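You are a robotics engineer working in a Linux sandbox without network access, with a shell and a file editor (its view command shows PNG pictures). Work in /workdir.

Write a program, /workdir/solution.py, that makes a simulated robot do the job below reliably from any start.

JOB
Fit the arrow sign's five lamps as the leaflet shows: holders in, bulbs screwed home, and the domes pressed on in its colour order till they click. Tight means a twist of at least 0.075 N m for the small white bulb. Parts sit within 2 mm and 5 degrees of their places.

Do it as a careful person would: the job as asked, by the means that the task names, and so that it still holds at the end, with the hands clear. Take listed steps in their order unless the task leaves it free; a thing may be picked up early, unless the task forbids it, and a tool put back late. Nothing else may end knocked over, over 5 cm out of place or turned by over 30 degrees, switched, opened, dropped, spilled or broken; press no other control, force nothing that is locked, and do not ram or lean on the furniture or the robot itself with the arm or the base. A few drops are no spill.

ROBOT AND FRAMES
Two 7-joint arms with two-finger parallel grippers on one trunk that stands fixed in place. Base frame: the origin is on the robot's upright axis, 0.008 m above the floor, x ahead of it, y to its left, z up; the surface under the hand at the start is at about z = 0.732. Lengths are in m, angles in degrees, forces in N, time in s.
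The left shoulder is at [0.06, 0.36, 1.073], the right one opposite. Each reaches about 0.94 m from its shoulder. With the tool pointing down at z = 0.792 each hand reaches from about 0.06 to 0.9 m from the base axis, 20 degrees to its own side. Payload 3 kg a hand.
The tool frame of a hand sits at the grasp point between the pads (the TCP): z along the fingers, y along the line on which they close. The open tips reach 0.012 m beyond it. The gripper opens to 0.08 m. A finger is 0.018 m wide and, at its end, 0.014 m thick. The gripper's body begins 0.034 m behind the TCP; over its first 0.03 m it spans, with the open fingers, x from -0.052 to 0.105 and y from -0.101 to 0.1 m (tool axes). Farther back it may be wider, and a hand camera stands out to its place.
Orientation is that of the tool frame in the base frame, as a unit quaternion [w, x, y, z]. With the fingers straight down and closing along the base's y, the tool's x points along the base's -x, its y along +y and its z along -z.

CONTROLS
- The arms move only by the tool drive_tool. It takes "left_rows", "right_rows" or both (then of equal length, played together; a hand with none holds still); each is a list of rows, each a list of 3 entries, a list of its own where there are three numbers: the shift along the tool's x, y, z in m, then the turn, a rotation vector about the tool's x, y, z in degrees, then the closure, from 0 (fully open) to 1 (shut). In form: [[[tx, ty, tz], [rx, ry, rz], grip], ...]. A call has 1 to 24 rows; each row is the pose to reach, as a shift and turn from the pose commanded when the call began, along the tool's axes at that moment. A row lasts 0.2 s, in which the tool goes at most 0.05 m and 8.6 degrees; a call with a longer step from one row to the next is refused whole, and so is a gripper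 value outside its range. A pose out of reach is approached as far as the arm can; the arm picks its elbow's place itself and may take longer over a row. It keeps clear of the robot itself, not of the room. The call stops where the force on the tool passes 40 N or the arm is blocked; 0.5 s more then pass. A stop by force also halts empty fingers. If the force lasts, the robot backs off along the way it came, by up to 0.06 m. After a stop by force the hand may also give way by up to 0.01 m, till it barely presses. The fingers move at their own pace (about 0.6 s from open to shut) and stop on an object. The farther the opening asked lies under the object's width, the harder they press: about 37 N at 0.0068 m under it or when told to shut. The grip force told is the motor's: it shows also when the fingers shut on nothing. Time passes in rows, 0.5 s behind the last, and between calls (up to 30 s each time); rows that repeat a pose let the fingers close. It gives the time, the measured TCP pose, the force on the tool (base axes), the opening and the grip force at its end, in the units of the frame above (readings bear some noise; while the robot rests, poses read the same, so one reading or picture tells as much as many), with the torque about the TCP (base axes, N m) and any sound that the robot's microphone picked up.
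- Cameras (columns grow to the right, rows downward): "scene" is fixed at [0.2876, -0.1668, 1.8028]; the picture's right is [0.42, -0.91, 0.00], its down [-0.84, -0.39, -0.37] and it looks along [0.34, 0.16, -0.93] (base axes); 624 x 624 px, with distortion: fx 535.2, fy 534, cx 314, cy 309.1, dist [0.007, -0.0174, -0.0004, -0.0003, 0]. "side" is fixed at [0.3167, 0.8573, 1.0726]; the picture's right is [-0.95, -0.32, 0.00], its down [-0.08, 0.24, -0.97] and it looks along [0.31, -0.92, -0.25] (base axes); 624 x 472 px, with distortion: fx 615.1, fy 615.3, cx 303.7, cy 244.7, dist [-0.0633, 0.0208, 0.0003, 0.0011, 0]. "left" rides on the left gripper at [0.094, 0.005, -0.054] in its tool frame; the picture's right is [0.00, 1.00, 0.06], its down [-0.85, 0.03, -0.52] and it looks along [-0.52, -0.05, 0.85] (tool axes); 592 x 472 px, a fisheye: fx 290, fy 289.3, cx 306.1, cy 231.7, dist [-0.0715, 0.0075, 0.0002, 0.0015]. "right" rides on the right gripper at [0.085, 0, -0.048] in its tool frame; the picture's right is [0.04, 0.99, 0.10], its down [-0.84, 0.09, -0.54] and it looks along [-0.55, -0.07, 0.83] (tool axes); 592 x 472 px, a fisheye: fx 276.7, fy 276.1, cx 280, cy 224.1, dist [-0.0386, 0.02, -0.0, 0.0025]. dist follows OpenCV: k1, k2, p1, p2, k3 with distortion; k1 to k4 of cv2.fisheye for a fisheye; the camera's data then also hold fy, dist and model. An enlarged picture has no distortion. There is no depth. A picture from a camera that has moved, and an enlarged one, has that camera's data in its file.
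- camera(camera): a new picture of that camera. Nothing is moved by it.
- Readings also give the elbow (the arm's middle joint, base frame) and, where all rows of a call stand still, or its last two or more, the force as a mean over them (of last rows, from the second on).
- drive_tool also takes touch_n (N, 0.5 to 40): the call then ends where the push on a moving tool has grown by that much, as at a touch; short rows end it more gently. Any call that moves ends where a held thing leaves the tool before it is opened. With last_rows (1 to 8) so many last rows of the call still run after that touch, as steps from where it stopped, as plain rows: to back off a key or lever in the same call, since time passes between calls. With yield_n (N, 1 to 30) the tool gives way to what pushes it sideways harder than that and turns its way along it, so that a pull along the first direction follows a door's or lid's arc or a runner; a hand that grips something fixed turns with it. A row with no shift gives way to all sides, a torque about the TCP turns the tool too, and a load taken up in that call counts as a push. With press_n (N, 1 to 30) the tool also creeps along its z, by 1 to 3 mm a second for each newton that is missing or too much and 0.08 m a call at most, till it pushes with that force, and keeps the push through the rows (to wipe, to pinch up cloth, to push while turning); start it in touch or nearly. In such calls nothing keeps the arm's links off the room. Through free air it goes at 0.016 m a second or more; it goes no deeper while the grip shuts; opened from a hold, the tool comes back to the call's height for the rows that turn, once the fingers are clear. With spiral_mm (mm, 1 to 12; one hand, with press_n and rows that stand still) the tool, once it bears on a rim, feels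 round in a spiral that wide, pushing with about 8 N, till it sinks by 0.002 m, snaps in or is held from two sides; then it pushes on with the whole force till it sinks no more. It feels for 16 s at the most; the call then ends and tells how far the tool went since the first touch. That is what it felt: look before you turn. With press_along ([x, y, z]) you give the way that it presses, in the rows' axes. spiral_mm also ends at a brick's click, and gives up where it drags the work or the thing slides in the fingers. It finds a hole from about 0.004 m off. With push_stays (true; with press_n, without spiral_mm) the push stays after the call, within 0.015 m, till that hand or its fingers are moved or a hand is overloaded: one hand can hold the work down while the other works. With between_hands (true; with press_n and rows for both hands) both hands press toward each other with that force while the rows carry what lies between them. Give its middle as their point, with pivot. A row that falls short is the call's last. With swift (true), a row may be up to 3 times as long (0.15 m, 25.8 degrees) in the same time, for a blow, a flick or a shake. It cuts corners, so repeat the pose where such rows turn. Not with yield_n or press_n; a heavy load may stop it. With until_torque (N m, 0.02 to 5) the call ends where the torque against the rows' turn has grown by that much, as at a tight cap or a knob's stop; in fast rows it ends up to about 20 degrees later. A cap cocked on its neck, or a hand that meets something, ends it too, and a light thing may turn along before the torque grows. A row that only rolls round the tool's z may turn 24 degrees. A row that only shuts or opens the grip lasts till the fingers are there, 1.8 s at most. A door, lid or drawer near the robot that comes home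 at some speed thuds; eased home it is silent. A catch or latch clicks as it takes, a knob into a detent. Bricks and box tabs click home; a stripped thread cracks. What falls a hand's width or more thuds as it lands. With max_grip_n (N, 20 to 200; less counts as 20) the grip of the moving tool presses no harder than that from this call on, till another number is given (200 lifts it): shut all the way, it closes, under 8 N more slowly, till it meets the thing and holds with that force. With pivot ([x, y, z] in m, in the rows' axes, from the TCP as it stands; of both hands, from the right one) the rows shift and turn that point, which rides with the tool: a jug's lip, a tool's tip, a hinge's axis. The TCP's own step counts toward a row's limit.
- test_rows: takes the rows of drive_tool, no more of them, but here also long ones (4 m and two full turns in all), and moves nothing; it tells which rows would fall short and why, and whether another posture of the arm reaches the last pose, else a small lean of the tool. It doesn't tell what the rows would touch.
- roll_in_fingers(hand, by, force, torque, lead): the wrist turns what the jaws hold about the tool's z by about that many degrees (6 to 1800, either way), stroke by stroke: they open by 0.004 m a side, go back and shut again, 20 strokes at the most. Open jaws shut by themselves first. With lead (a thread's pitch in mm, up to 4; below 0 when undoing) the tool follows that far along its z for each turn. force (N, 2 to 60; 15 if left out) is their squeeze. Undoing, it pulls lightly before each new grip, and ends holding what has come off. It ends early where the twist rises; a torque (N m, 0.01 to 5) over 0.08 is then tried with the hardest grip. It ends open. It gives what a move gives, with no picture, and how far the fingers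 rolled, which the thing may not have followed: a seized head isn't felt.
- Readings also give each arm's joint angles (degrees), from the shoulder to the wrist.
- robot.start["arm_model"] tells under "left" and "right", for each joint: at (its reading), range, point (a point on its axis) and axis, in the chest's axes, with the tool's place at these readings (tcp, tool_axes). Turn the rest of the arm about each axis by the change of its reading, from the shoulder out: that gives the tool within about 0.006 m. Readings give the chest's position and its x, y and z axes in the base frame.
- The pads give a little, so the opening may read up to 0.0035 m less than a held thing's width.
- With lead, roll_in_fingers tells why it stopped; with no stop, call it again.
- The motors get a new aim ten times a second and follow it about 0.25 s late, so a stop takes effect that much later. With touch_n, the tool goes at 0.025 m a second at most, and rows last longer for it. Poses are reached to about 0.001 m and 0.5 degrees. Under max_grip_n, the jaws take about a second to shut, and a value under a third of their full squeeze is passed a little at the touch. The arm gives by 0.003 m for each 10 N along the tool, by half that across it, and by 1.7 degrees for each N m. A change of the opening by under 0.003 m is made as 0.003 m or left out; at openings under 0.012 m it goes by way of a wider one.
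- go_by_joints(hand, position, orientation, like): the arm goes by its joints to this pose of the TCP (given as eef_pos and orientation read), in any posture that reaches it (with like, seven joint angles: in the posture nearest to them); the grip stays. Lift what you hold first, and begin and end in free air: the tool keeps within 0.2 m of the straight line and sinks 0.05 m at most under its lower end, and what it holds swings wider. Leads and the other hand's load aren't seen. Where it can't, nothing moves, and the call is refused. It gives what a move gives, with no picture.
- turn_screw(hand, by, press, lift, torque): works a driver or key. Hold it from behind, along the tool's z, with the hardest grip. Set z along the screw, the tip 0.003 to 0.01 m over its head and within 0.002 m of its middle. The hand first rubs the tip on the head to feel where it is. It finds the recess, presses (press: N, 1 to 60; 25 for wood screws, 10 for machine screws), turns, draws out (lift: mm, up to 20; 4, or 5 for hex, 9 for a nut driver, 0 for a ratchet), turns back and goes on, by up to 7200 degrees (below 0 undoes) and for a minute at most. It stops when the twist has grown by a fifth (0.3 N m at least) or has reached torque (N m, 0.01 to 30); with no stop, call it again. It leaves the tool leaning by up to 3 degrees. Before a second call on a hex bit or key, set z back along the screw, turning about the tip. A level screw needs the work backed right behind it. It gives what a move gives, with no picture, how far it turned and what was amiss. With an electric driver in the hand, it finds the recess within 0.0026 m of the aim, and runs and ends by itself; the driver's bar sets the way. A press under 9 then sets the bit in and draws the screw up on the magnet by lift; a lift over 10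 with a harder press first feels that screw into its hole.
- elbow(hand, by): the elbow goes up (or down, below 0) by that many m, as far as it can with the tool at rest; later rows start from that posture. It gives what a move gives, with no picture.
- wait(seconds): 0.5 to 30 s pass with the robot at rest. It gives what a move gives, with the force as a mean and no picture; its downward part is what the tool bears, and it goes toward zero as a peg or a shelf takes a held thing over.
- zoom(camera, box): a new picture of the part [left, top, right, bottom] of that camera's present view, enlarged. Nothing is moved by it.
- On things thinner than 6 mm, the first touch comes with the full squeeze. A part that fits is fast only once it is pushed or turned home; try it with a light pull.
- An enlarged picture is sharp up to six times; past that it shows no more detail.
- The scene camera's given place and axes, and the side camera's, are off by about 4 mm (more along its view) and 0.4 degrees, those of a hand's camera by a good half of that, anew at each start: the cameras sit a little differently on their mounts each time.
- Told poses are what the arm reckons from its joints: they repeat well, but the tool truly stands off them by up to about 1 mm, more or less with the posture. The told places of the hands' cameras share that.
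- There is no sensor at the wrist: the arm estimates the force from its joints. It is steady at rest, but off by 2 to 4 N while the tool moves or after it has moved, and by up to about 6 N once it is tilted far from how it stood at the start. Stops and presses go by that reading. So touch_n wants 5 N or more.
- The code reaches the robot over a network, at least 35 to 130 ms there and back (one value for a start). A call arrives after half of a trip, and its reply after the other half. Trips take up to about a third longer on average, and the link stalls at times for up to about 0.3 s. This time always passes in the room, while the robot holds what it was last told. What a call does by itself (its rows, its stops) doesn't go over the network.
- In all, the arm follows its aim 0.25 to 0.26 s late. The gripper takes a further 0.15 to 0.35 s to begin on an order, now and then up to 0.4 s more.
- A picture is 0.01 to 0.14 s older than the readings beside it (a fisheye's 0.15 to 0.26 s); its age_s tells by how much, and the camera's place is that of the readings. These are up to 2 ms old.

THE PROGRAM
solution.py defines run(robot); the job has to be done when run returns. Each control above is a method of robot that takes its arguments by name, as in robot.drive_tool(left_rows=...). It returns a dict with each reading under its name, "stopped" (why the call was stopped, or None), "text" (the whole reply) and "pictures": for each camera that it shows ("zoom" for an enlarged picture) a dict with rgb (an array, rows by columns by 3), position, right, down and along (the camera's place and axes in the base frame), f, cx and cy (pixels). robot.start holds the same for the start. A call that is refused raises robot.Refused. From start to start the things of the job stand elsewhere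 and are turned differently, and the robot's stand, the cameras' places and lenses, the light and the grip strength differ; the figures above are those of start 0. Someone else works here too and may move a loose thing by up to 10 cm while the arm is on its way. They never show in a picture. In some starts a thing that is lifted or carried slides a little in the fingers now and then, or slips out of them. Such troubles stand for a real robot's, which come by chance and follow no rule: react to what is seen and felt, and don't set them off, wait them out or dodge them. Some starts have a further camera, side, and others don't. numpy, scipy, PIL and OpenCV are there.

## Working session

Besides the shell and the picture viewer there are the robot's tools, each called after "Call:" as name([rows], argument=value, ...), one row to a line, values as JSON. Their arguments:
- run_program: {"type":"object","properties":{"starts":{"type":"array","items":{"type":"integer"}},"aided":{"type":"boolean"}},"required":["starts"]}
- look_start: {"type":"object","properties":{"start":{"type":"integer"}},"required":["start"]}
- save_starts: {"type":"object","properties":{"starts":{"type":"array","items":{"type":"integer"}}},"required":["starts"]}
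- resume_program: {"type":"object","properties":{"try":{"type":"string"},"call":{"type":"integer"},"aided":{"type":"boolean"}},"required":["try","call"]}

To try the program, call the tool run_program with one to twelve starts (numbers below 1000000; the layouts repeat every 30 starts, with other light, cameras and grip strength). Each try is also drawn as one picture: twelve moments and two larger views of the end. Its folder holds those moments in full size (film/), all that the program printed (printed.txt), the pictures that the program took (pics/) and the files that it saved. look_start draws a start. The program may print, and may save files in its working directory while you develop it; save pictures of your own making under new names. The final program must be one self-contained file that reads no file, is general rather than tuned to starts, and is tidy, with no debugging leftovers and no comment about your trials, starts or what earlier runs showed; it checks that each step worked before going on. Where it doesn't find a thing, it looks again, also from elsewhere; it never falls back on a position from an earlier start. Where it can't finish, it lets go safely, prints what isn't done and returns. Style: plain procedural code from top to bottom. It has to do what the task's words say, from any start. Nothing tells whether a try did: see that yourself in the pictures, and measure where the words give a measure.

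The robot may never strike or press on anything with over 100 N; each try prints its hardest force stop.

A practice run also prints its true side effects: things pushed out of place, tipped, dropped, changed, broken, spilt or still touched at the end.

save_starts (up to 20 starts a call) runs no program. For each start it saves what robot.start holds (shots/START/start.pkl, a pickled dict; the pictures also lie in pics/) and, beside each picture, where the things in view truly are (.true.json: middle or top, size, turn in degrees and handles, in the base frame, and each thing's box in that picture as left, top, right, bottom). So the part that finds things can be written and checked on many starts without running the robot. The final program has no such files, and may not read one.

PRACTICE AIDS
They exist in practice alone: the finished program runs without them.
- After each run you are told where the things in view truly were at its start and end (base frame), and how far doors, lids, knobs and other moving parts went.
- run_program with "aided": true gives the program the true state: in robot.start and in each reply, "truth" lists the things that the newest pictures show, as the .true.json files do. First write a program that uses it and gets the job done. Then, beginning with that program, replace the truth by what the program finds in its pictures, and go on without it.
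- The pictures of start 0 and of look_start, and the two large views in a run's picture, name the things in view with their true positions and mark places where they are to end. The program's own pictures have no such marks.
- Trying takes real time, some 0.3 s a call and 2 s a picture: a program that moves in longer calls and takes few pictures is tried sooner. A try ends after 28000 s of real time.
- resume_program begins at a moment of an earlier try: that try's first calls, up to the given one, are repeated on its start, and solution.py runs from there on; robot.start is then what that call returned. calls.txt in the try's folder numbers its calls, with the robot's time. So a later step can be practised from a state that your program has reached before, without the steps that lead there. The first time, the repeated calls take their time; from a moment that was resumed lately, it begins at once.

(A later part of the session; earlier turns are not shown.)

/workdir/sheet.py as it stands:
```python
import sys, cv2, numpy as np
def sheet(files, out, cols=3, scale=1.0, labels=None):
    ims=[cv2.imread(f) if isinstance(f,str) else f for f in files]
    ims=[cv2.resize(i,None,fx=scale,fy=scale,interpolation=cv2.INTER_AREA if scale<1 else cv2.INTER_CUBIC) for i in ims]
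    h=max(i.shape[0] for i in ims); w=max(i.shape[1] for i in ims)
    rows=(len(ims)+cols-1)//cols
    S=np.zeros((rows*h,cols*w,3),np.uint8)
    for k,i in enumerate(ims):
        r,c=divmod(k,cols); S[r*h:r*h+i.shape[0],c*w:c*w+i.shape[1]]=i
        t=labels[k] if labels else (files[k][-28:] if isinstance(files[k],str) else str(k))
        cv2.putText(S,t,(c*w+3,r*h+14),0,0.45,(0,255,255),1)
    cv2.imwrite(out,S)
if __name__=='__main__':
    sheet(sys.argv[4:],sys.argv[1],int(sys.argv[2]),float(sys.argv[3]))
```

View /workdir/tmp/a.png

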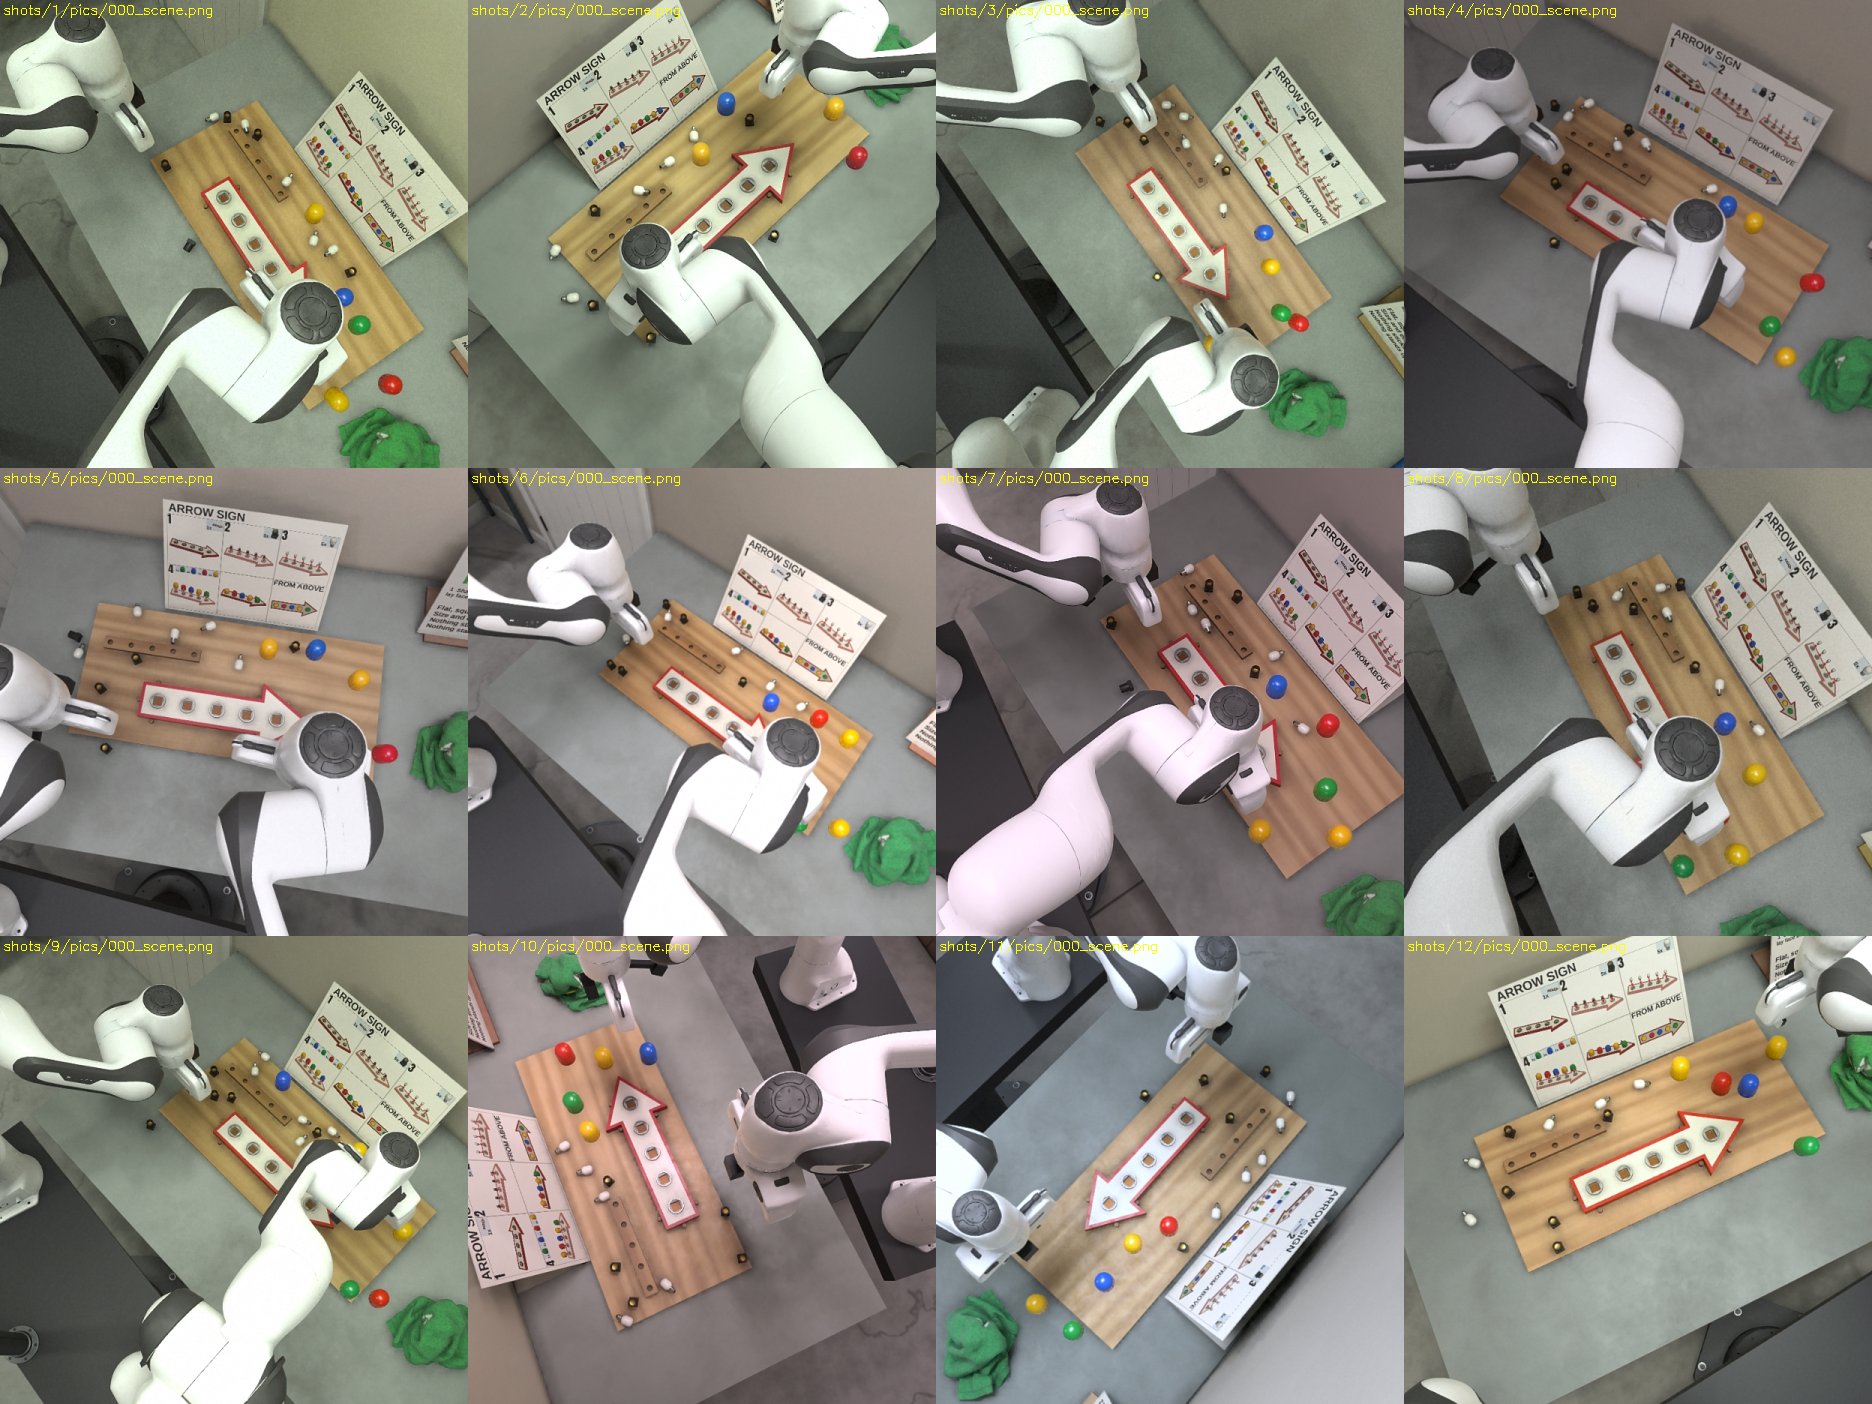

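```bash
cd /workdir; python3 - <<'E'
import json,glob,pickle
for s in range(11,30):
    th={}
    for f in glob.glob(f'/workdir/shots/{s}/pics/*.true.json'):
        for t in json.load(open(f))['things']:
            th[(t['name'],tuple(t['centre']))]=t
    st=pickle.load(open(f'/workdir/shots/{s}/start.pkl','rb'))
    print('==',s,len(st['pictures']),st['pictures']['scene']['position'],len(th),set(t['name'] for t in th.values() if not any(n in t['name'] for n in ['arrow','holder','bulb','dome'])) or '')
    for n in ['sign','holder','bulb','dome']:
        L=[t for t in th.values() if n in t['name']]
        if not L: print('  none',n); continue
        print('  ',n,L[0]['size'][0],L[0]['foot_top_z'][0],' '.join(f"({t['centre'][0]:.2f},{t['centre'][1]:.2f}|{t['yaw']:.0f})" if n=='sign' else f"{t['name'][0] if n=='dome' else ''}({t['centre'][0]:.2f},{t['centre'][1]:.2f}"+(f"|{t['tilt']})" if t['tilt'] not in((90,) if n=='bulb' else (0,)) else ')') for t in L))
E
```

```text
== 11 4 [ 0.9095 -0.1117  2.1515] 16 {'green t-shirt'}
  none sign
   holder 0.021 0.74 (0.50,0.29) (0.58,0.41) (0.68,0.54) (0.70,0.38) (0.82,0.06)
   bulb 0.021 0.733 (0.78,0.53|77) (0.81,0.45) (0.82,0.30) (0.83,0.18) (0.82,0.36)
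   dome 0.045 0.748 y(0.73,-0.01) r(0.77,0.08) b(0.74,-0.12) y(0.66,-0.26) g(0.77,-0.25)
== 12 4 [0.2848 0.3158 1.9069] 16 {'green t-shirt'}
  none sign
   holder 0.021 0.752 (0.55,0.37) (0.60,0.35) (0.71,0.41) (0.84,0.34) (0.76,0.13)
   bulb 0.021 0.74 (0.82,0.45) (0.71,0.51) (0.81,0.25) (0.80,0.12) (0.79,0.02)
   dome 0.046 0.752 y(0.78,-0.08) r(0.70,-0.14) b(0.66,-0.19) y(0.71,-0.31) g(0.47,-0.22|18)
== 13 4 [0.1145 0.2261 2.2194] 16 
   sign 0.414 0.745 (0.62,0.06|-95)
   holder 0.021 0.737 (0.45,0.14) (0.52,0.08) (0.69,0.46) (0.86,0.26) (0.74,-0.00)
   bulb 0.021 0.735 (0.90,0.49) (0.73,0.39) (0.79,-0.07) (0.81,0.26) (0.79,0.13|89)
   dome 0.045 0.745 y(0.77,-0.15) r(0.46,-0.18) g(0.57,-0.34) y(0.77,0.07) b(0.56,-0.23)
== 14 4 [ 0.1276 -0.2057  2.2697] 16 
   sign 0.412 0.747 (0.59,-0.20|-96)
   holder 0.021 0.739 (0.47,-0.05) (0.50,0.20) (0.77,0.17|91) (0.83,0.05) (0.78,-0.39)
   bulb 0.021 0.734 (0.83,0.15|105) (0.71,0.04) (0.76,-0.12) (0.82,-0.03) (0.70,-0.08)
   dome 0.045 0.747 y(0.46,-0.48) r(0.53,-0.60) b(0.68,-0.39) y(0.66,-0.60|13) g(0.75,-0.29)
== 15 4 [0.8677 0.0194 1.7858] 16 
   sign 0.421 0.74 (0.61,-0.03|-84)
   holder 0.021 0.74 (0.50,0.21) (0.46,0.06|91) (0.69,0.39) (0.63,0.27) (0.82,-0.24)
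   bulb 0.021 0.737 (0.81,0.24) (0.81,0.32) (0.78,0.18) (0.81,0.09) (0.73,-0.01)
   dome 0.046 0.74 y(0.80,-0.34) r(0.54,-0.41|15) b(0.81,-0.17) y(0.74,-0.37) g(0.76,-0.22)
== 16 4 [0.4245 0.1131 1.8481] 16 
   sign 0.414 0.754 (0.63,0.07|-84)
   holder 0.021 0.754 (0.56,0.32) (0.60,0.38) (0.78,0.47) (0.69,0.35) (0.84,-0.04)
   bulb 0.021 0.751 (0.78,0.35) (0.67,0.48) (0.78,0.07) (0.83,0.10) (0.82,0.24)
   dome 0.045 0.754 y(0.84,-0.24) r(0.76,-0.11) b(0.77,-0.01) y(0.56,-0.32) g(0.65,-0.33)
== 17 4 [0.6427 0.0952 2.2157] 16 
   sign 0.437 0.758 (0.58,0.00|-87)
   holder 0.022 0.758 (0.48,0.32) (0.52,0.37) (0.72,0.39) (0.64,0.31) (0.76,0.14)
   bulb 0.022 0.755 (0.68,0.37) (0.78,0.26) (0.75,0.18) (0.75,0.08) (0.78,0.03)
   dome 0.048 0.758 y(0.71,-0.32) r(0.57,-0.40|20) g(0.74,-0.05) y(0.51,-0.31) b(0.78,-0.16)
== 18 4 [ 0.3934 -0.3288  1.9019] 16 {'green t-shirt'}
  none sign
   holder 0.021 0.756 (0.62,0.20) (0.61,0.12) (0.77,0.20) (0.84,0.18) (0.81,-0.04)
   bulb 0.021 0.753 (0.83,0.14) (0.71,0.16) (0.83,-0.13) (0.82,0.04) (0.82,-0.28)
   dome 0.045 0.756 y(0.80,-0.37) r(0.81,-0.51) b(0.84,-0.20) y(0.69,-0.41) g(0.60,-0.54|14)
== 19 4 [ 0.3822 -0.2978  1.8084] 16 
   sign 0.427 0.749 (0.60,0.06|-87)
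   holder 0.021 0.74 (0.35,0.24) (0.46,0.22) (0.63,0.42) (0.66,0.32) (0.76,0.24)
   bulb 0.021 0.746 (0.72,0.44) (0.79,0.36) (0.81,0.09) (0.77,0.14) (0.73,0.03)
   dome 0.047 0.749 y(0.76,-0.25) r(0.38,-0.23) b(0.74,-0.07) y(0.67,-0.31) g(0.72,-0.15)
== 20 4 [0.7532 0.0079 1.8216] 16 
   sign 0.434 0.741 (0.62,0.01|-86)
   holder 0.022 0.741 (0.56,0.36) (0.51,0.38) (0.66,0.38) (0.68,0.32) (0.78,0.00)
   bulb 0.022 0.738 (0.70,0.26) (0.64,0.33) (0.79,0.22) (0.81,0.08) (0.81,0.17)
   dome 0.047 0.741 y(0.78,-0.27) r(0.77,-0.20) b(0.82,-0.10) y(0.58,-0.36) g(0.70,-0.36)
== 21 4 [0.1087 0.2182 2.1485] 16 
   sign 0.416 0.751 (0.59,-0.03|-86)
   holder 0.021 0.743 (0.45,0.13) (0.59,0.27) (0.69,0.38) (0.71,0.32) (0.79,-0.05)
   bulb 0.021 0.74 (0.74,0.37) (0.74,0.25) (0.76,0.03) (0.78,0.21) (0.74,0.08)
   dome 0.045 0.751 y(0.72,-0.24) r(0.59,-0.40) b(0.80,-0.17) y(0.55,-0.29) g(0.79,-0.42)
== 22 4 [ 0.4381 -0.2685  1.7724] 16 
   sign 0.415 0.746 (0.64,0.06|-91)
   holder 0.021 0.746 (0.62,0.41) (0.54,0.30) (0.86,0.29) (0.72,0.39) (0.82,0.07)
   bulb 0.021 0.744 (0.82,0.32) (0.73,0.35) (0.76,0.12) (0.83,0.20) (0.84,0.15)
   dome 0.045 0.746 y(0.83,-0.03) r(0.76,-0.32|17) b(0.82,-0.14) y(0.53,-0.34) g(0.55,-0.25)
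== 23 4 [ 0.6019 -0.1506  1.8728] 16 
   sign 0.414 0.751 (0.64,0.05|-83)
   holder 0.021 0.751 (0.51,0.29) (0.62,0.36) (0.71,0.46) (0.67,0.30) (0.79,0.29)
   bulb 0.021 0.748 (0.67,0.39) (0.80,0.38) (0.78,0.21) (0.83,0.19) (0.75,0.10)
   dome 0.045 0.751 y(0.79,-0.19) r(0.79,0.06) b(0.70,-0.21) y(0.85,-0.33) g(0.82,-0.02)
== 24 4 [ 0.4062 -0.2322  1.8083] 16 
   sign 0.435 0.74 (0.60,-0.19|-92)
   holder 0.022 0.74 (0.62,0.18) (0.58,0.17) (0.65,0.10) (0.73,0.23|91) (0.80,-0.40)
   bulb 0.022 0.738 (0.78,0.18) (0.83,0.05) (0.79,-0.09) (0.72,-0.11) (0.72,-0.21)
   dome 0.047 0.74 y(0.68,-0.55) r(0.79,-0.17) b(0.76,-0.33) y(0.61,-0.45) g(0.58,-0.55)
== 25 4 [ 0.3384 -0.1754  1.8386] 16 
   sign 0.414 0.745 (0.59,-0.13|-95)
   holder 0.021 0.745 (0.54,0.18) (0.58,0.17) (0.69,0.15) (0.82,0.17) (0.77,-0.03)
   bulb 0.021 0.742 (0.78,0.08) (0.81,0.21|67) (0.81,-0.20) (0.78,-0.26) (0.80,0.03)
   dome 0.045 0.745 y(0.73,-0.21) r(0.57,-0.54) b(0.53,-0.43) y(0.70,-0.34) g(0.71,-0.47)
== 26 4 [ 0.5202 -0.2938  1.8619] 16 
   sign 0.426 0.744 (0.62,-0.08|-88)
   holder 0.021 0.735 (0.54,0.31) (0.58,0.27) (0.84,0.16) (0.82,0.23) (0.72,-0.08)
   bulb 0.021 0.732 (0.74,0.38) (0.79,0.17) (0.80,0.08) (0.78,-0.11) (0.81,-0.29)
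   dome 0.047 0.744 y(0.80,-0.18) r(0.68,-0.50) b(0.79,-0.41) y(0.58,-0.33) g(0.80,-0.01)
== 27 4 [ 0.5589 -0.1696  1.8728] 16 
   sign 0.41 0.753 (0.63,-0.01|-84)
   holder 0.021 0.745 (0.42,0.18) (0.53,0.38) (0.65,0.39) (0.81,0.36) (0.78,0.13)
   bulb 0.021 0.741 (0.72,0.38|98) (0.79,0.30) (0.82,0.22) (0.75,0.04) (0.78,0.20)
   dome 0.045 0.753 y(0.62,-0.33) r(0.82,-0.23) b(0.77,0.00) y(0.79,-0.29) g(0.74,-0.40)
== 28 4 [ 0.3658 -0.2768  1.8352] 16 
   sign 0.433 0.749 (0.61,-0.11|-83)
   holder 0.022 0.749 (0.48,0.11) (0.59,0.30) (0.74,0.27) (0.71,0.29) (0.81,-0.05)
   bulb 0.022 0.746 (0.77,0.19) (0.82,0.17) (0.70,0.12|0) (0.76,0.07) (0.77,0.02)
   dome 0.047 0.749 y(0.74,-0.16) r(0.64,-0.48) b(0.57,-0.44) y(0.74,-0.22) g(0.80,-0.46)
== 29 4 [0.7836 0.1513 1.8502] 16 
   sign 0.419 0.749 (0.62,0.01|-91)
   holder 0.021 0.749 (0.63,0.31) (0.55,0.34) (0.72,0.36) (0.67,0.37) (0.82,-0.07)
   bulb 0.021 0.736 (0.77,0.42) (0.79,0.28) (0.81,0.19) (0.75,-0.01) (0.82,0.06)
   dome 0.046 0.749 y(0.54,-0.24) r(0.76,-0.07) b(0.79,-0.17) y(0.61,-0.37|19) g(0.76,-0.39)
```

```bash
cd /workdir; cat > solution.py <<'E'
import numpy as np, cv2, pickle, os, time
from scipy.spatial.transform import Rotation as Rot
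def project(p, P):
    P=np.atleast_2d(P)-p['position']
    R=np.array([p['right'],p['down'],p['along']]); Q=P@R.T
    return np.c_[p['f']*Q[:,0]/Q[:,2]+p['cx'], p['f']*Q[:,1]/Q[:,2]+p['cy']]
def run(robot):
    print(os.getcwd(), os.listdir('.'), [a for a in dir(robot) if not a.startswith('_')])
    s=robot.start
    print(s.get('truth'))
    def z(c,b):
        t=time.time()
        r=robot.zoom(camera=c,box=b)
        print(time.time()-t, r['text'], {k:{a:(b.shape if a=='rgb' else b) for a,b in p.items()} for k,p in r['pictures'].items()})
    z('side',[40,115,250,315])
    z('side',[150,230,260,310])
    z('side',[95,310,245,440])
    z('side',[180,335,240,395])
    z('side',[118,390,178,440])
    z('side',[290,200,440,310])
    z('left',[70,240,260,420])
    z('left',[170,80,280,170])
    z('left',[320,130,440,230])
    z('left',[255,55,305,100])
    z('right',[260,130,340,200])
    z('scene',[210,220,340,310])
    t=time.time()
    r=robot.drive_tool(left_rows=[[[0,0,0.02],[0,0,0],0]])
    print(time.time()-t,r['text'],r.keys(),r['pictures'].keys())
    r=robot.test_rows(left_rows=[[[-0.4,0,0.02],[0,0,0],0]])
    print(r)
    r=robot.wait(seconds=0.5)
    print(r)
E
```

```text
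(no output)
```

Call:
run_program(starts=[0], aided=true)

```text
start 0: the program ran to its end; ended at 2 s after 15 calls; force stops 0; side effects: none; picture: runs/004_start0/film.png
truly, at the start (base frame, m): black lamp holder middle [0.614, 0.281, 0.757], turned 161.0 degrees; black lamp holder middle [0.513, 0.173, 0.757], turned 106.0 degrees; black lamp holder middle [0.654, 0.263, 0.757], turned 21.0 degrees; black lamp holder middle [0.785, 0.23, 0.757], turned 162.0 degrees; black lamp holder middle [0.754, 0.051, 0.757], turned -13.0 degrees; small white bulb middle [0.721, 0.29, 0.752], turned 54.0 degrees; yellow lamp dome middle [0.729, -0.19, 0.769], turned 23.0 degrees; small white bulb middle [0.65, 0.379, 0.743], turned 101.0 degrees; red lamp dome middle [0.765, -0.015, 0.769], turned 168.0 degrees; small white bulb middle [0.802, 0.023, 0.752], turned -83.0 degrees; blue lamp dome middle [0.5, -0.349, 0.769], turned -36.0 degrees; small white bulb middle [0.713, -0.104, 0.752], turned -96.0 degrees; yellow lamp dome middle [0.632, -0.436, 0.769], turned -12.0 degrees; small white bulb middle [0.768, -0.105, 0.752], turned -2.0 degrees; green lamp dome middle [0.715, -0.435, 0.769], turned -36.0 degrees; arrow sign body middle [0.58, -0.07, 0.756], turned -93.0 degrees
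truly, at the end (base frame, m): black lamp holder middle [0.614, 0.281, 0.757], turned 161.0 degrees; black lamp holder middle [0.513, 0.173, 0.757], turned 106.0 degrees; black lamp holder middle [0.654, 0.263, 0.757], turned 21.0 degrees; black lamp holder middle [0.785, 0.23, 0.757], turned 162.0 degrees; black lamp holder middle [0.754, 0.051, 0.757], turned -13.0 degrees; small white bulb middle [0.721, 0.29, 0.752], turned 54.0 degrees; yellow lamp dome middle [0.729, -0.19, 0.769], turned 23.0 degrees; small white bulb middle [0.65, 0.379, 0.743], turned 101.0 degrees; red lamp dome middle [0.765, -0.015, 0.769], turned 168.0 degrees; small white bulb middle [0.802, 0.023, 0.752], turned -83.0 degrees; blue lamp dome middle [0.5, -0.349, 0.769], turned -36.0 degrees; small white bulb middle [0.713, -0.104, 0.752], turned -96.0 degrees; yellow lamp dome middle [0.632, -0.436, 0.769], turned -12.0 degrees; small white bulb middle [0.768, -0.105, 0.752], turned -2.0 degrees; green lamp dome middle [0.715, -0.435, 0.769], turned -36.0 degrees; arrow sign body middle [0.58, -0.07, 0.756], turned -93.0 degrees
 [-0.0, -0.0001, 1.073], 'chest axes': [[1.0, 0.0, 0.0], [0.0, 1.0, 0.0], [0.0, 0.0, 1.0]], 'truth': [{'name': 'black lamp holder', 'centre': [0.614, 0.281, 0.757], 'size': [0.022, 0.022, 0.031], 'yaw': 161.0, 'tilt': 0, 'foot_top_z': [0.741, 0.772]}, {'name': 'black lamp holder', 'centre': [0.513, 0.173, 0.757], 'size': [0.022, 0.022, 0.031], 'yaw': 106.0, 'tilt': 0, 'foot_top_z': [0.741, 0.772]}, {'name': 'black lamp holder', 'centre': [0.654, 0.263, 0.757], 'size': [0.022, 0.022, 0.031], 'yaw': 21.0, 'tilt': 0, 'foot_top_z': [0.741, 0.772]}, {'name': 'black lamp holder', 'centre': [0.785, 0.23, 0.757], 'size': [0.022, 0.022, 0.031], 'yaw': 162.0, 'tilt': 0,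 'foot_top_z': [0.741, 0.772]}, {'name': 'black lamp holder', 'centre': [0.754, 0.051, 0.757], 'size': [0.022, 0.022, 0.031], 'yaw': -13.0, 'tilt': 0, 'foot_top_z': [0.741, 0.772]}, {'name': 'small white bulb', 'centre': [0.721, 0.29, 0.752], 'size': [0.022, 0.022, 0.042], 'yaw': 54.0, 'tilt': 90, 'foot_top_z': [0.739, 0.765]}, {'name': 'yellow lamp dome', 'centre': [0.729, -0.19, 0.769], 'size': [0.047, 0.047, 0.056], 'yaw': 23.0, 'tilt': 0, 'foot_top_z': [0.741, 0.797]}, {'name': 'small white bulb', 'centre': [0.65, 0.379, 0.743], 'size': [0.022, 0.022, 0.042], 'yaw': 101.0, 'tilt': 90, 'foot_top_z': [0.73, 0.757]}, {'name': 'red lamp dome', 'centre': [0.765, -0.015, 0.769], 'size': [0.047, 0.047, 0.056], 'yaw': 168.0, 'tilt': 0, 'foot_top_z': [0.741, 0.797]}, {'name': 'small white bulb', 'centre': [0.802, 0.023, 0.752], 'size': [0.022, 0.022, 0.042], 'yaw': -83.0, 'tilt': 90, 'foot_top_z': [0.739, 0.765]}, {'name': 'blue lamp dome', 'centre': [0.5, -0.349, 0.769], 'size': [0.047, 0.047, 0.056], 'yaw': -36.0, 'tilt': 0, 'foot_top_z': [0.741, 0.797]}, {'name': 'small white bulb', 'centre': [0.713, -0.104, 0.752], 'size': [0.022, 0.022, 0.042], 'yaw': -96.0, 'tilt': 90, 'foot_top_z': [0.739, 0.765]}, {'name': 'yellow lamp dome', 'centre': [0.632, -0.436, 0.769], 'size': [0.047, 0.047, 0.056], 'yaw': -12.0, 'tilt': 0, 'foot_top_z': [0.741, 0.797]}, {'name': 'small white bulb', 'centre': [0.768, -0.105, 0.752], 'size': [0.022, 0.022, 0.042], 'yaw': -2.0, 'tilt': 90, 'foot_top_z': [0.739, 0.765]}, {'name': 'green lamp dome', 'centre': [0.715, -0.435, 0.769], 'size': [0.047, 0.047, 0.056], 'yaw': -36.0, 'tilt': 0, 'foot_top_z': [0.741, 0.797]}, {'name': 'arrow sign body', 'centre': [0.58, -0.07, 0.756], 'size': [0.433, 0.173, 0.029], 'yaw': -93.0, 'tilt': 0, 'foot_top_z': [0.741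, 0.77]}], 'pictures': {}}
```

```bash
cd /workdir; ls -R runs/004_start0 | head -70; cat runs/004_start0/calls.txt; cut -c1-420 runs/004_start0/printed.txt | head -120
```

```text
runs/004_start0:
calls.txt
film
film.png
pics
printed.txt
solution.py

runs/004_start0/film:
00_0s.png
01_0s.png
02_0s.png
03_0s.png
04_0s.png
05_0s.png
06_2s.png
07_2s.png
08_2s.png
09_2s.png
10_2s.png
11_2s.png

runs/004_start0/pics:
000_left.json
000_left.png
000_right.json
000_right.png
000_scene.json
000_scene.png
000_side.json
000_side.png
001_zoom.json
001_zoom.png
002_zoom.json
002_zoom.png
003_zoom.json
003_zoom.png
004_zoom.json
004_zoom.png
005_zoom.json
005_zoom.png
006_zoom.json
006_zoom.png
007_zoom.json
007_zoom.png
008_zoom.json
008_zoom.png
009_zoom.json
009_zoom.png
010_zoom.json
010_zoom.png
011_zoom.json
011_zoom.png
012_zoom.json
012_zoom.png
1 0.1 s zoom
2 0.1 s zoom
3 0.2 s zoom
4 0.2 s zoom
5 0.3 s zoom
6 0.3 s zoom
7 0.4 s zoom
8 0.4 s zoom
9 0.5 s zoom
10 0.5 s zoom
11 0.6 s zoom
12 0.6 s zoom
13 1.4 s drive_tool
14 1.4 s test_rows
15 2.5 s wait
/workdir/runs/004_start0 ['.link', 'solution.py', 'printed.txt', 'pics'] ['Refused', 'start']
[{'name': 'black lamp holder', 'centre': [0.614, 0.281, 0.757], 'size': [0.022, 0.022, 0.031], 'yaw': 161.0, 'tilt': 0, 'foot_top_z': [0.741, 0.772]}, {'name': 'black lamp holder', 'centre': [0.513, 0.173, 0.757], 'size': [0.022, 0.022, 0.031], 'yaw': 106.0, 'tilt': 0, 'foot_top_z': [0.741, 0.772]}, {'name': 'black lamp holder', 'centre': [0.654, 0.263, 0.757], 'size': [0.022, 0.022, 0.031], 'yaw': 21.0, 'tilt': 0, '
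0.5303289890289307 2.32 times; it has an f, cx and cy of its own {'zoom': {'position': array([0.3167, 0.8573, 1.0726]), 'right': array([-0.9468, -0.3219,  0.    ]), 'down': array([-0.0809,  0.238 , -0.9679]), 'along': array([ 0.3115, -0.9164, -0.2514]), 'f': 1429.0, 'cx': 685.5, 'cy': 305.7, 'age_s': 0.03, 'rgb': (471, 624, 3)}}
0.39205408096313477 5.63 times; it has an f, cx and cy of its own {'zoom': {'position': array([0.3167, 0.8573, 1.0726]), 'right': array([-0.9468, -0.3219,  0.    ]), 'down': array([-0.0809,  0.238 , -0.9679]), 'along': array([ 0.3115, -0.9164, -0.2514]), 'f': 3465.2, 'cx': 870.4, 'cy': 92.2, 'age_s': 0.036, 'rgb': (471, 624, 3)}}
0.4268641471862793 3.56 times; it has an f, cx and cy of its own {'zoom': {'position': array([0.3167, 0.8573, 1.0726]), 'right': array([-0.9468, -0.3219,  0.    ]), 'down': array([-0.0809,  0.238 , -0.9679]), 'along': array([ 0.3115, -0.9164, -0.2514]), 'f': 2187.7, 'cx': 793.0, 'cy': -232.7, 'age_s': 0.029, 'rgb': (471, 624, 3)}}
0.4234921932220459 7.75 times; it has an f, cx and cy of its own {'zoom': {'position': array([0.3167, 0.8573, 1.0726]), 'right': array([-0.9468, -0.3219,  0.    ]), 'down': array([-0.0809,  0.238 , -0.9679]), 'along': array([ 0.3115, -0.9164, -0.2514]), 'f': 4769.4, 'cx': 1042.6, 'cy': -701.2, 'age_s': 0.022, 'rgb': (471, 624, 3)}}
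0.41152215003967285 9.16 times; it has an f, cx and cy of its own {'zoom': {'position': array([0.3167, 0.8573, 1.0726]), 'right': array([-0.9468, -0.3219,  0.    ]), 'down': array([-0.0809,  0.238 , -0.9679]), 'along': array([ 0.3115, -0.9164, -0.2514]), 'f': 5633.0, 'cx': 1752.8, 'cy': -1338.5, 'age_s': 0.039, 'rgb': (471, 624, 3)}}
0.48212313652038574 4.15 times; it has an f, cx and cy of its own {'zoom': {'position': array([0.3167, 0.8573, 1.0726]), 'right': array([-0.9468, -0.3219,  0.    ]), 'down': array([-0.0809,  0.238 , -0.9679]), 'along': array([ 0.3115, -0.9164, -0.2514]), 'f': 2551.6, 'cx': 57.0, 'cy': 192.7, 'age_s': 0.022, 'rgb': (471, 624, 3)}}
0.6204142570495605 0.96 times; it has an f, cx and cy of its own {'zoom': {'position': array([0.5129, 0.2321, 1.1376]), 'right': array([-0.0021,  0.9983, -0.0586]), 'down': array([0.855 , 0.0322, 0.5176]), 'along': array([ 0.5185, -0.0489, -0.8536]), 'f': 279.8, 'cx': 600.0, 'cy': -8.4, 'age_s': 0.237, 'rgb': (592, 592, 3)}}
0.5768766403198242 4.05 times; it has an f, cx and cy of its own {'zoom': {'position': array([0.513 , 0.2321, 1.1376]), 'right': array([-0.0021,  0.9983, -0.0586]), 'down': array([0.855 , 0.0322, 0.5176]), 'along': array([ 0.5185, -0.0489, -0.8536]), 'f': 1174.3, 'cx': 700.0, 'cy': 815.2, 'age_s': 0.244, 'rgb': (592, 592, 3)}}
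0.5967833995819092 4.17 times; it has an f, cx and cy of its own {'zoom': {'position': array([0.513 , 0.2321, 1.1376]), 'right': array([-0.0021,  0.9983, -0.0586]), 'down': array([0.855 , 0.0322, 0.5176]), 'along': array([ 0.5185, -0.0489, -0.8536]), 'f': 1208.1, 'cx': -58.1, 'cy': 547.0, 'age_s': 0.227, 'rgb': (592, 592, 3)}}
0.5845580101013184 7.62 times; it has an f, cx and cy of its own {'zoom': {'position': array([0.5129, 0.2321, 1.1376]), 'right': array([-0.0021,  0.9983, -0.0586]), 'down': array([0.855 , 0.0322, 0.5176]), 'along': array([ 0.5186, -0.049 , -0.8536]), 'f': 2208.4, 'cx': 535.2, 'cy': 1660.0, 'age_s': 0.22, 'rgb': (592, 592, 3)}}
0.6361279487609863 6.98 times; it has an f, cx and cy of its own {'zoom': {'position': array([ 0.4407, -0.1979,  1.0995]), 'right': array([-0.0406,  0.9936, -0.1055]), 'down': array([0.8361, 0.0916, 0.541 ]), 'along': array([ 0.5471, -0.0663, -0.8345]), 'f': 1930.7, 'cx': 146.0, 'cy': 730.7, 'age_s': 0.208, 'rgb': (592, 592, 3)}}
0.5381460189819336 4.80 times; it has an f, cx and cy of its own {'zoom': {'position': array([ 0.2876, -0.1668,  1.8028]), 'right': array([ 0.4227, -0.9063,  0.    ]), 'down': array([-0.842 , -0.3927, -0.3699]), 'along': array([ 0.3352,  0.1563, -0.9291]), 'f': 2570.3, 'cx': 498.9, 'cy': 524.1, 'age_s': 0.045, 'rgb': (624, 624, 3)}}
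0.4524519443511963 time_s: 1.4
left_eef_pos: [0.6065, 0.2273, 1.0636]
left_orientation: [0.0, 0.0, 1.0, 0.0]
left_contact_force: [0.1, 1.0, 2.4]
left_wrist_torque: [-0.1, 0.03, -0.14]
left_width: 0.08
left_finger_force: 0.1
left_joint angles: [9.0, 3.0, 4.8, 116.0, -0.3, 61.0, 13.9]
left_elbow: [0.1562, 0.338, 1.3842]
right_eef_pos: [0.5251, -0.1988, 1.0515]
right_orientation: [0.0, 0.0, 1.0, 0.0]
right_contact_force: [0.6, 0.7, -0.2]
right_wrist_torque: [-0.15, 0.07, 0.01]
right_width: 0.08
right_finger_force: 0.1
right_joint angles: [12.9, -8.1, 6.0, 130.9, 1.0, 57.2, 18.4]
right_elbow: [0.094, -0.343, 1.3969]
left joints allow a turn about the tool's z of: [220.0, -100.0]
chest position: [-0.0001, -0.0001, 1.073]
chest axes: [[1.0, 0.0, 0.0001], [0.0, 1.0, 0.0], [-0.0001, 0.0, 1.0]] dict_keys(['stopped', 'text', 'time_s', 'left_eef_pos', 'left_orientation', 'left_contact_force', 'left_wrist_torque', 'left_width', 'left_finger_force', 'left_joint angles', 'left_elbow', 'right_eef_pos', 'right_orientation', 'right_contact_force', 'right_wrist_torque', 'right_width', 'right_finger_force', 'right_joint angles', 'right_elbow', "le
{'stopped': None, 'text': 'left hand would fall short: row 1 (row 1: the arm is stretched; short by 0.175 m and 0.0 degrees; no clear posture reaches the last pose from here)', 'left hand would fall short': 'row 1 (row 1: the arm is stretched; short by 0.175 m and 0.0 degrees; no clear posture reaches the last pose from here)', 'truth': [{'name': 'black lamp holder', 'centre': [0.614, 0.281, 0.757], 'size': [0.022, 0
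{'stopped': None, 'text': 'time_s: 2.5\nleft_eef_pos: [0.6065, 0.2274, 1.0634]\nleft_orientation: [0.0, 0.0, 1.0, 0.0]\nleft_contact_force: [0.2, 1.1, 2.2]\nleft_mean force: [0.21, 1.12, 2.19]\nleft_wrist_torque: [-0.11, 0.04, -0.14]\nleft_width: 0.08\nleft_finger_force: 0.0\nleft_joint angles: [9.0, 3.0, 4.8, 116.0, -0.3, 61.0, 13.9]\nleft_elbow: [0.1562, 0.338, 1.3842]\nright_eef_pos: [0.5252, -0.1988, 1.0515]\nrig
```

```bash
cd /workdir; python3 sheet.py tmp/a.png 3 1 runs/004_start0/pics/00{1,2,3,4,5,6,8,9}_zoom.png runs/004_start0/pics/011_zoom.png
```

```text
(no output)
```

View /workdir/tmp/a.png

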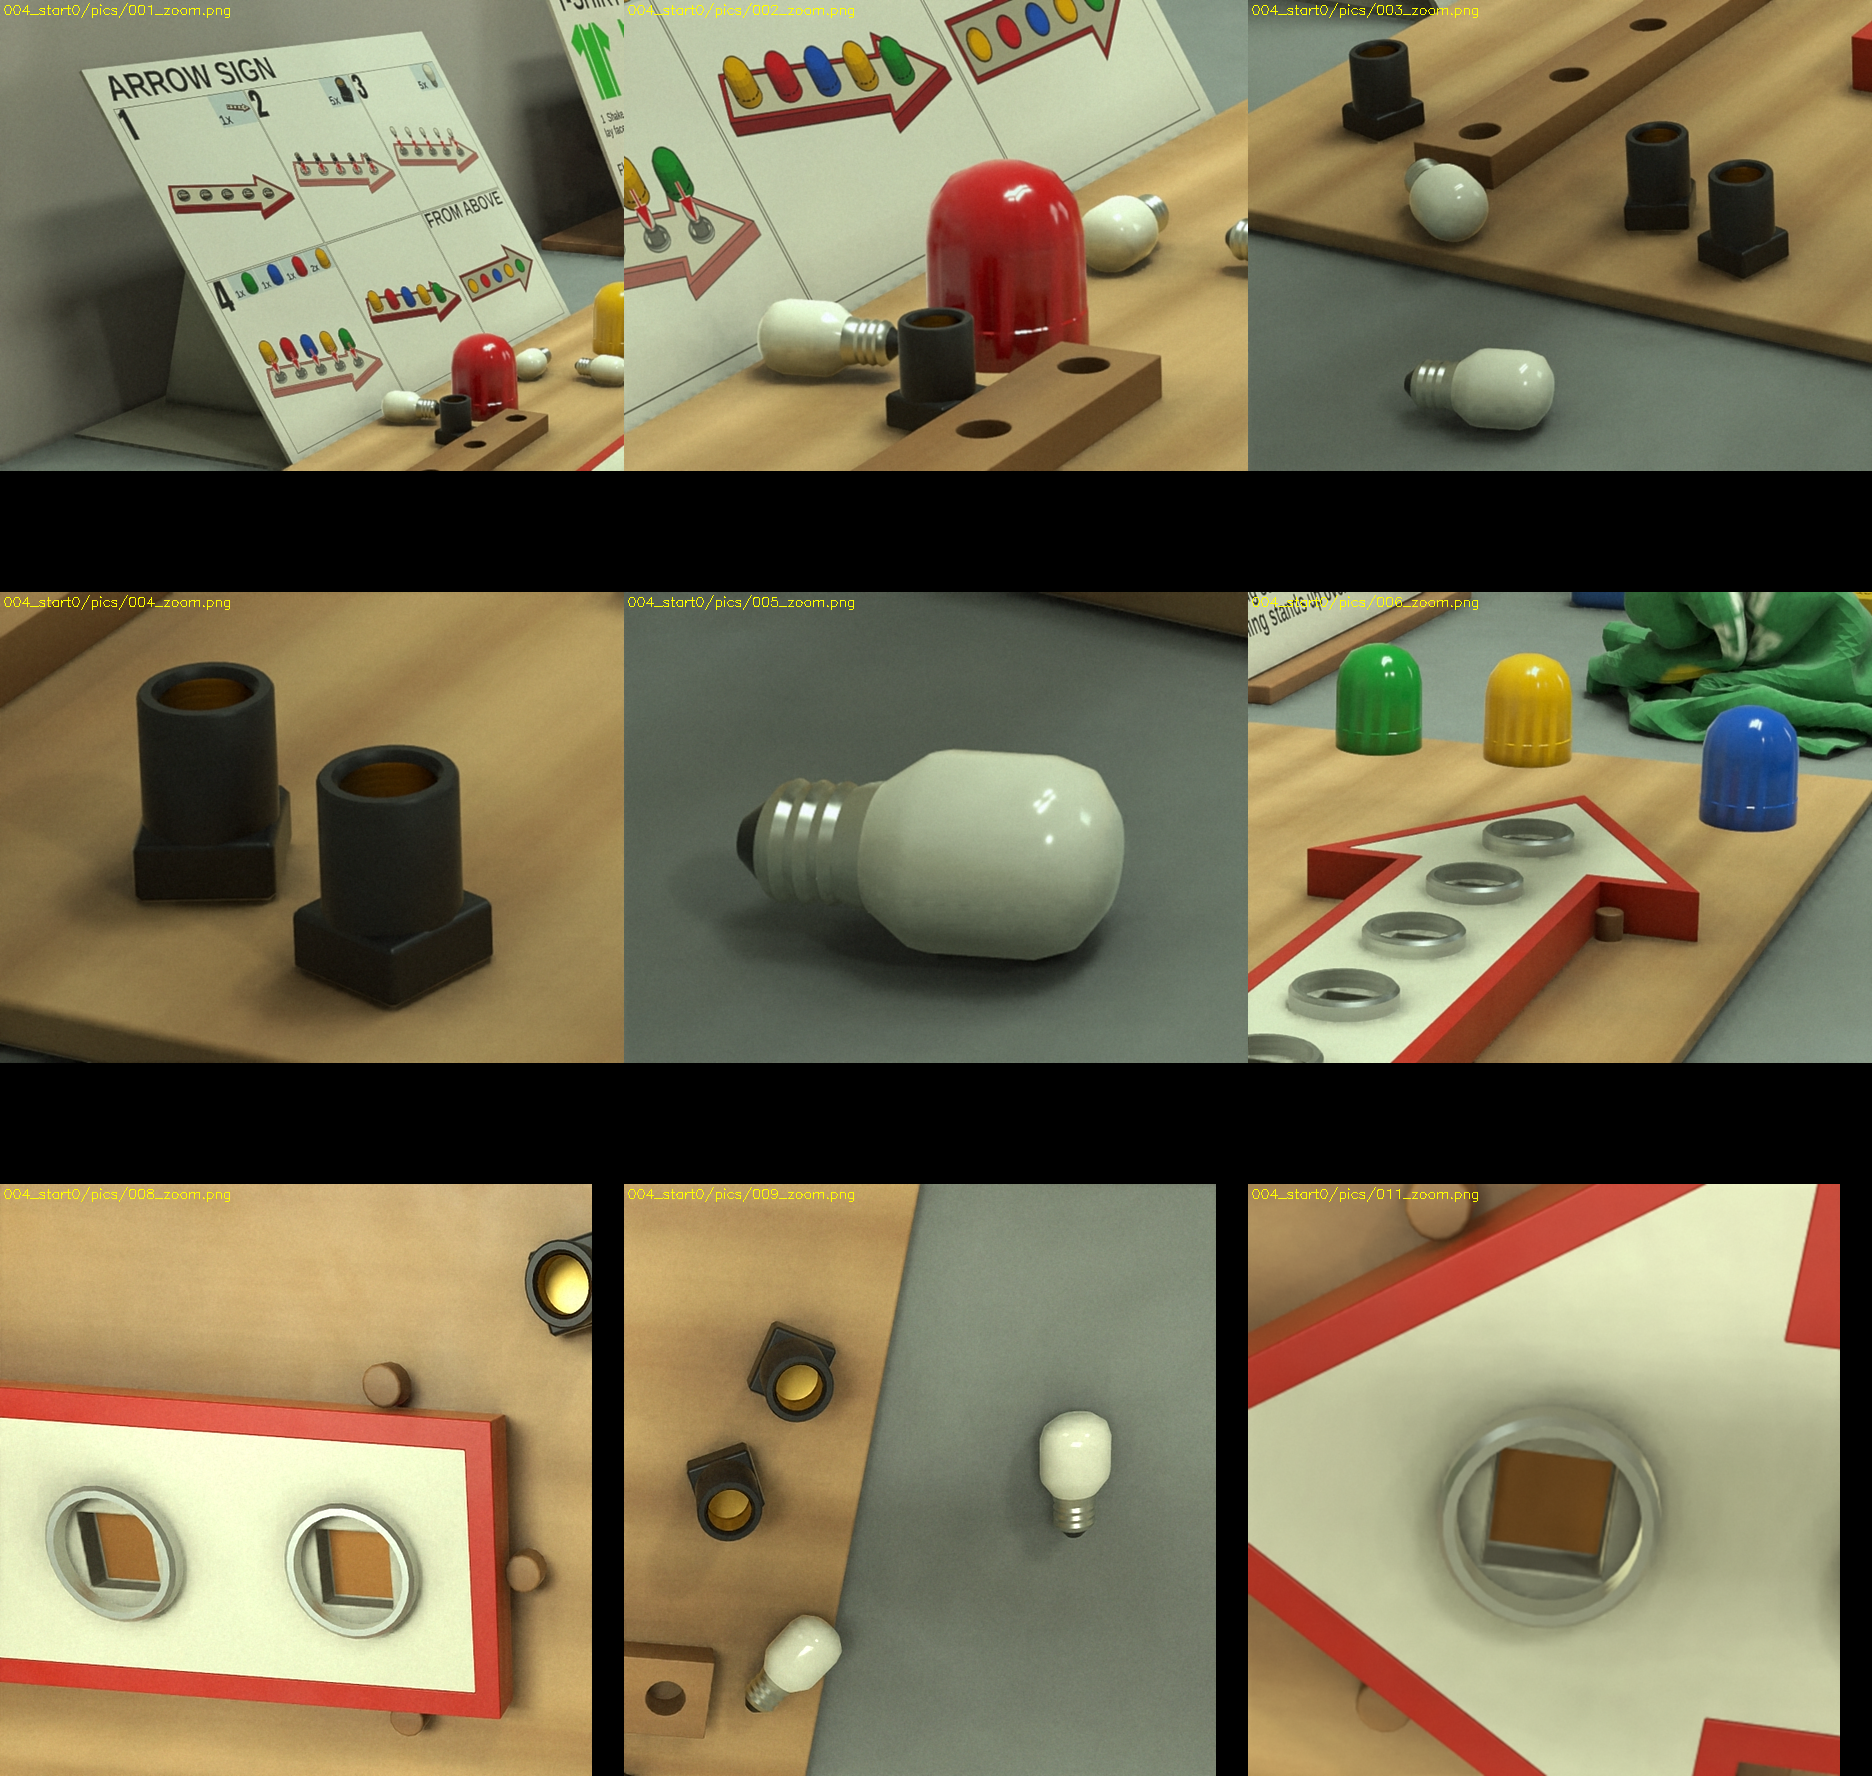

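```bash
cd /workdir; mkdir -p dev; cat > dev/m0.py <<'E'
import numpy as np, cv2, pickle, os, time
from scipy.spatial.transform import Rotation as Rot
class S: pass
S.r=None; S.grip={'left':0,'right':0}; S.n=0; S.pics=[]
def unit(v): v=np.asarray(v,float); return v/np.linalg.norm(v)
def rot(ax,deg): return Rot.from_rotvec(unit(ax)*np.radians(deg)).as_matrix()
DOWN=np.diag([-1.,1,-1]); Z=np.array([0,0,1.])
def down(yaw): return rot(Z,yaw)@DOWN
def call(name,**k):
    r=getattr(S.robot,name)(**k); S.n+=1
    if 'left_eef_pos' in r: S.r=r
    if 'truth' in r: S.truth=r['truth']
    return r
def init(robot):
    S.robot=robot; S.r=robot.start; S.truth=robot.start.get('truth')
    if 'left_eef_pos' not in S.r: call('wait',seconds=0.5)
    for h in S.grip: S.grip[h]=1 if S.r[h+'_finger_force']>5 else 1-S.r[h+'_width']/0.08
    S.cam={}
def pose(h):
    q=S.r[h+'_orientation']; return np.array(S.r[h+'_eef_pos']),Rot.from_quat([*q[1:],q[0]]).as_matrix()
STD=('time_s','left_','right_','chest','left joints allow','right joints allow')
def show(h,tag='',r=None):
    r=r or S.r
    ex=[l for l in r['text'].split('\n') if not l.startswith(STD)]
    print(f"[{S.n}] {tag} t={r['time_s']} {h[0]} p={r[h+'_eef_pos']} F={r[h+'_contact_force']} T={r[h+'_wrist_torque']} w={r[h+'_width']} g={r[h+'_finger_force']} q={[round(a) for a in r[h+'_joint angles']]}",*ex,flush=True)
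def rows_to(h,p,R,g,step=0.045,turn=None):
    p0,R0=pose(h)
    if R is None: R=R0
    d=R0.T@(np.array(p)-p0); rv=Rot.from_matrix(R0.T@R).as_rotvec(degrees=True)
    n=int(max(1,np.ceil(np.linalg.norm(d)/step),np.ceil(np.linalg.norm(rv)/8.4)))
    return [[(d*k/n).tolist(),(rv*k/n).tolist(),g] for k in range(1,n+1)]
def move(h,p,R=None,w=None,step=0.045,**k):
    if w is not None: S.grip[h]=1-w/0.08
    return call('drive_tool',**{h+'_rows':rows_to(h,p,R,S.grip[h],step)},**k)
def grip(h,w,**k):
    S.grip[h]=1-w/0.08
    return call('drive_tool',**{h+'_rows':[[[0,0,0],[0,0,0],S.grip[h]]]},**k)
def project(p,P):
    Q=(np.atleast_2d(P)-p['position'])@np.array([p['right'],p['down'],p['along']]).T
    if p.get('model')=='fisheye':
        r=np.hypot(Q[:,0],Q[:,1]); th=np.arctan2(r,Q[:,2]); k=p['dist']
        xy=Q[:,:2]*(th*(1+k[0]*th**2+k[1]*th**4+k[2]*th**6+k[3]*th**8)/r)[:,None]
    else: xy=Q[:,:2]/Q[:,2:]
    return xy*[p['f'],p.get('fy',p['f'])]+[p['cx'],p['cy']]
def keep(c,p,tag):
    p=dict(p); p['cam']=c; p['tag']=tag; p['truth']=getattr(S,'truth',None); p['read']={k:v for k,v in S.r.items() if k not in('pictures','text','truth')}
    pickle.dump(p,open(f'p{len(S.pics):03d}.pkl','wb')); S.pics.append(1); return p
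def cam(c,tag=''):
    return keep(c,call('camera',camera=c)['pictures'][c],tag)
def zoom(c,P,rad,tag=''):
    if c in('left','right') or c not in S.cam: S.cam[c]=call('camera',camera=c)['pictures'][c]
    p=S.cam[c]
    u=project(p,P)[0]; s=rad/np.linalg.norm(P-p['position'])*p['f']
    H,W=p['rgb'].shape[:2]
    return keep(c,call('zoom',camera=c,box=[int(max(0,u[0]-s)),int(max(0,u[1]-s)),int(min(W,u[0]+s)),int(min(H,u[1]+s))])['pictures']['zoom'],tag)
def things(n): return [t for t in S.truth if n in t['name']]
E
cat > dev/e1.py <<'E'
def run(robot):
    init(robot)
    move('right',[0.45,-0.35,1.05],down(0))
    # hand shape
    move('left',[0.5,0.3,0.95],down(18.8)); show('left')
    zoom('side',np.array([0.48,0.3,1.03]),0.13,'hand')
    zoom('side',np.array([0.5,0.3,0.96]),0.04,'hand')
    move('left',[0.5,0.3,0.95],down(18.8-90),w=0.03); show('left')
    zoom('side',np.array([0.5,0.3,1.03]),0.13,'hand')
    zoom('side',np.array([0.5,0.3,0.96]),0.04,'hand')
    zoom('left',np.array([0.5,0.3,0.95]),0.035,'hand')
    move('left',[0.6,0.25,0.9],down(0)); show('left')
    d=unit([0.77,-0.34,0])
    for lean in (0,10,20,30,40):
        R=rot(np.cross(d,Z),lean)@down(-24)
        p=np.array([0.06,0.36,0.755])+d*0.92
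        rows=rows_to('left',p,R,0.5)[-1:]
        print(lean,R[:,2],call('test_rows',left_rows=rows)['text'])
    for lean in (0,20):
        R=rot(np.cross(d,Z),lean)@down(-24)
        p=np.array([0.06,0.36,0.87])+d*(0.83 if lean==0 else 0.88)
        move('left',p,R); show('left','reach'); print(np.linalg.norm(pose('left')[0][:2]-[0.06,0.36]),pose('left')[1][:,2])
        move('left',[0.6,0.25,0.9],down(0)); show('left')
    # handover
    H=np.array([0.52,0.0,0.90])
    RA=rot([1,0,0],-45)@down(-90); RB=rot([1,0,0],45)@down(90)
    print(RA,RB)
    move('left',H,RA,w=0.013); show('left','A')
    for dd in (0.12,0.06,0.04,0.03,0.024):
        move('right',H-RB[:,2]*dd,RB,w=0.04); show('right',f'B {H-RB[:,2]*dd}')
    cam('right'); cam('left'); cam('side'); cam('scene')
E
cat dev/m0.py dev/e1.py > solution.py
```

```text
(no output)
```

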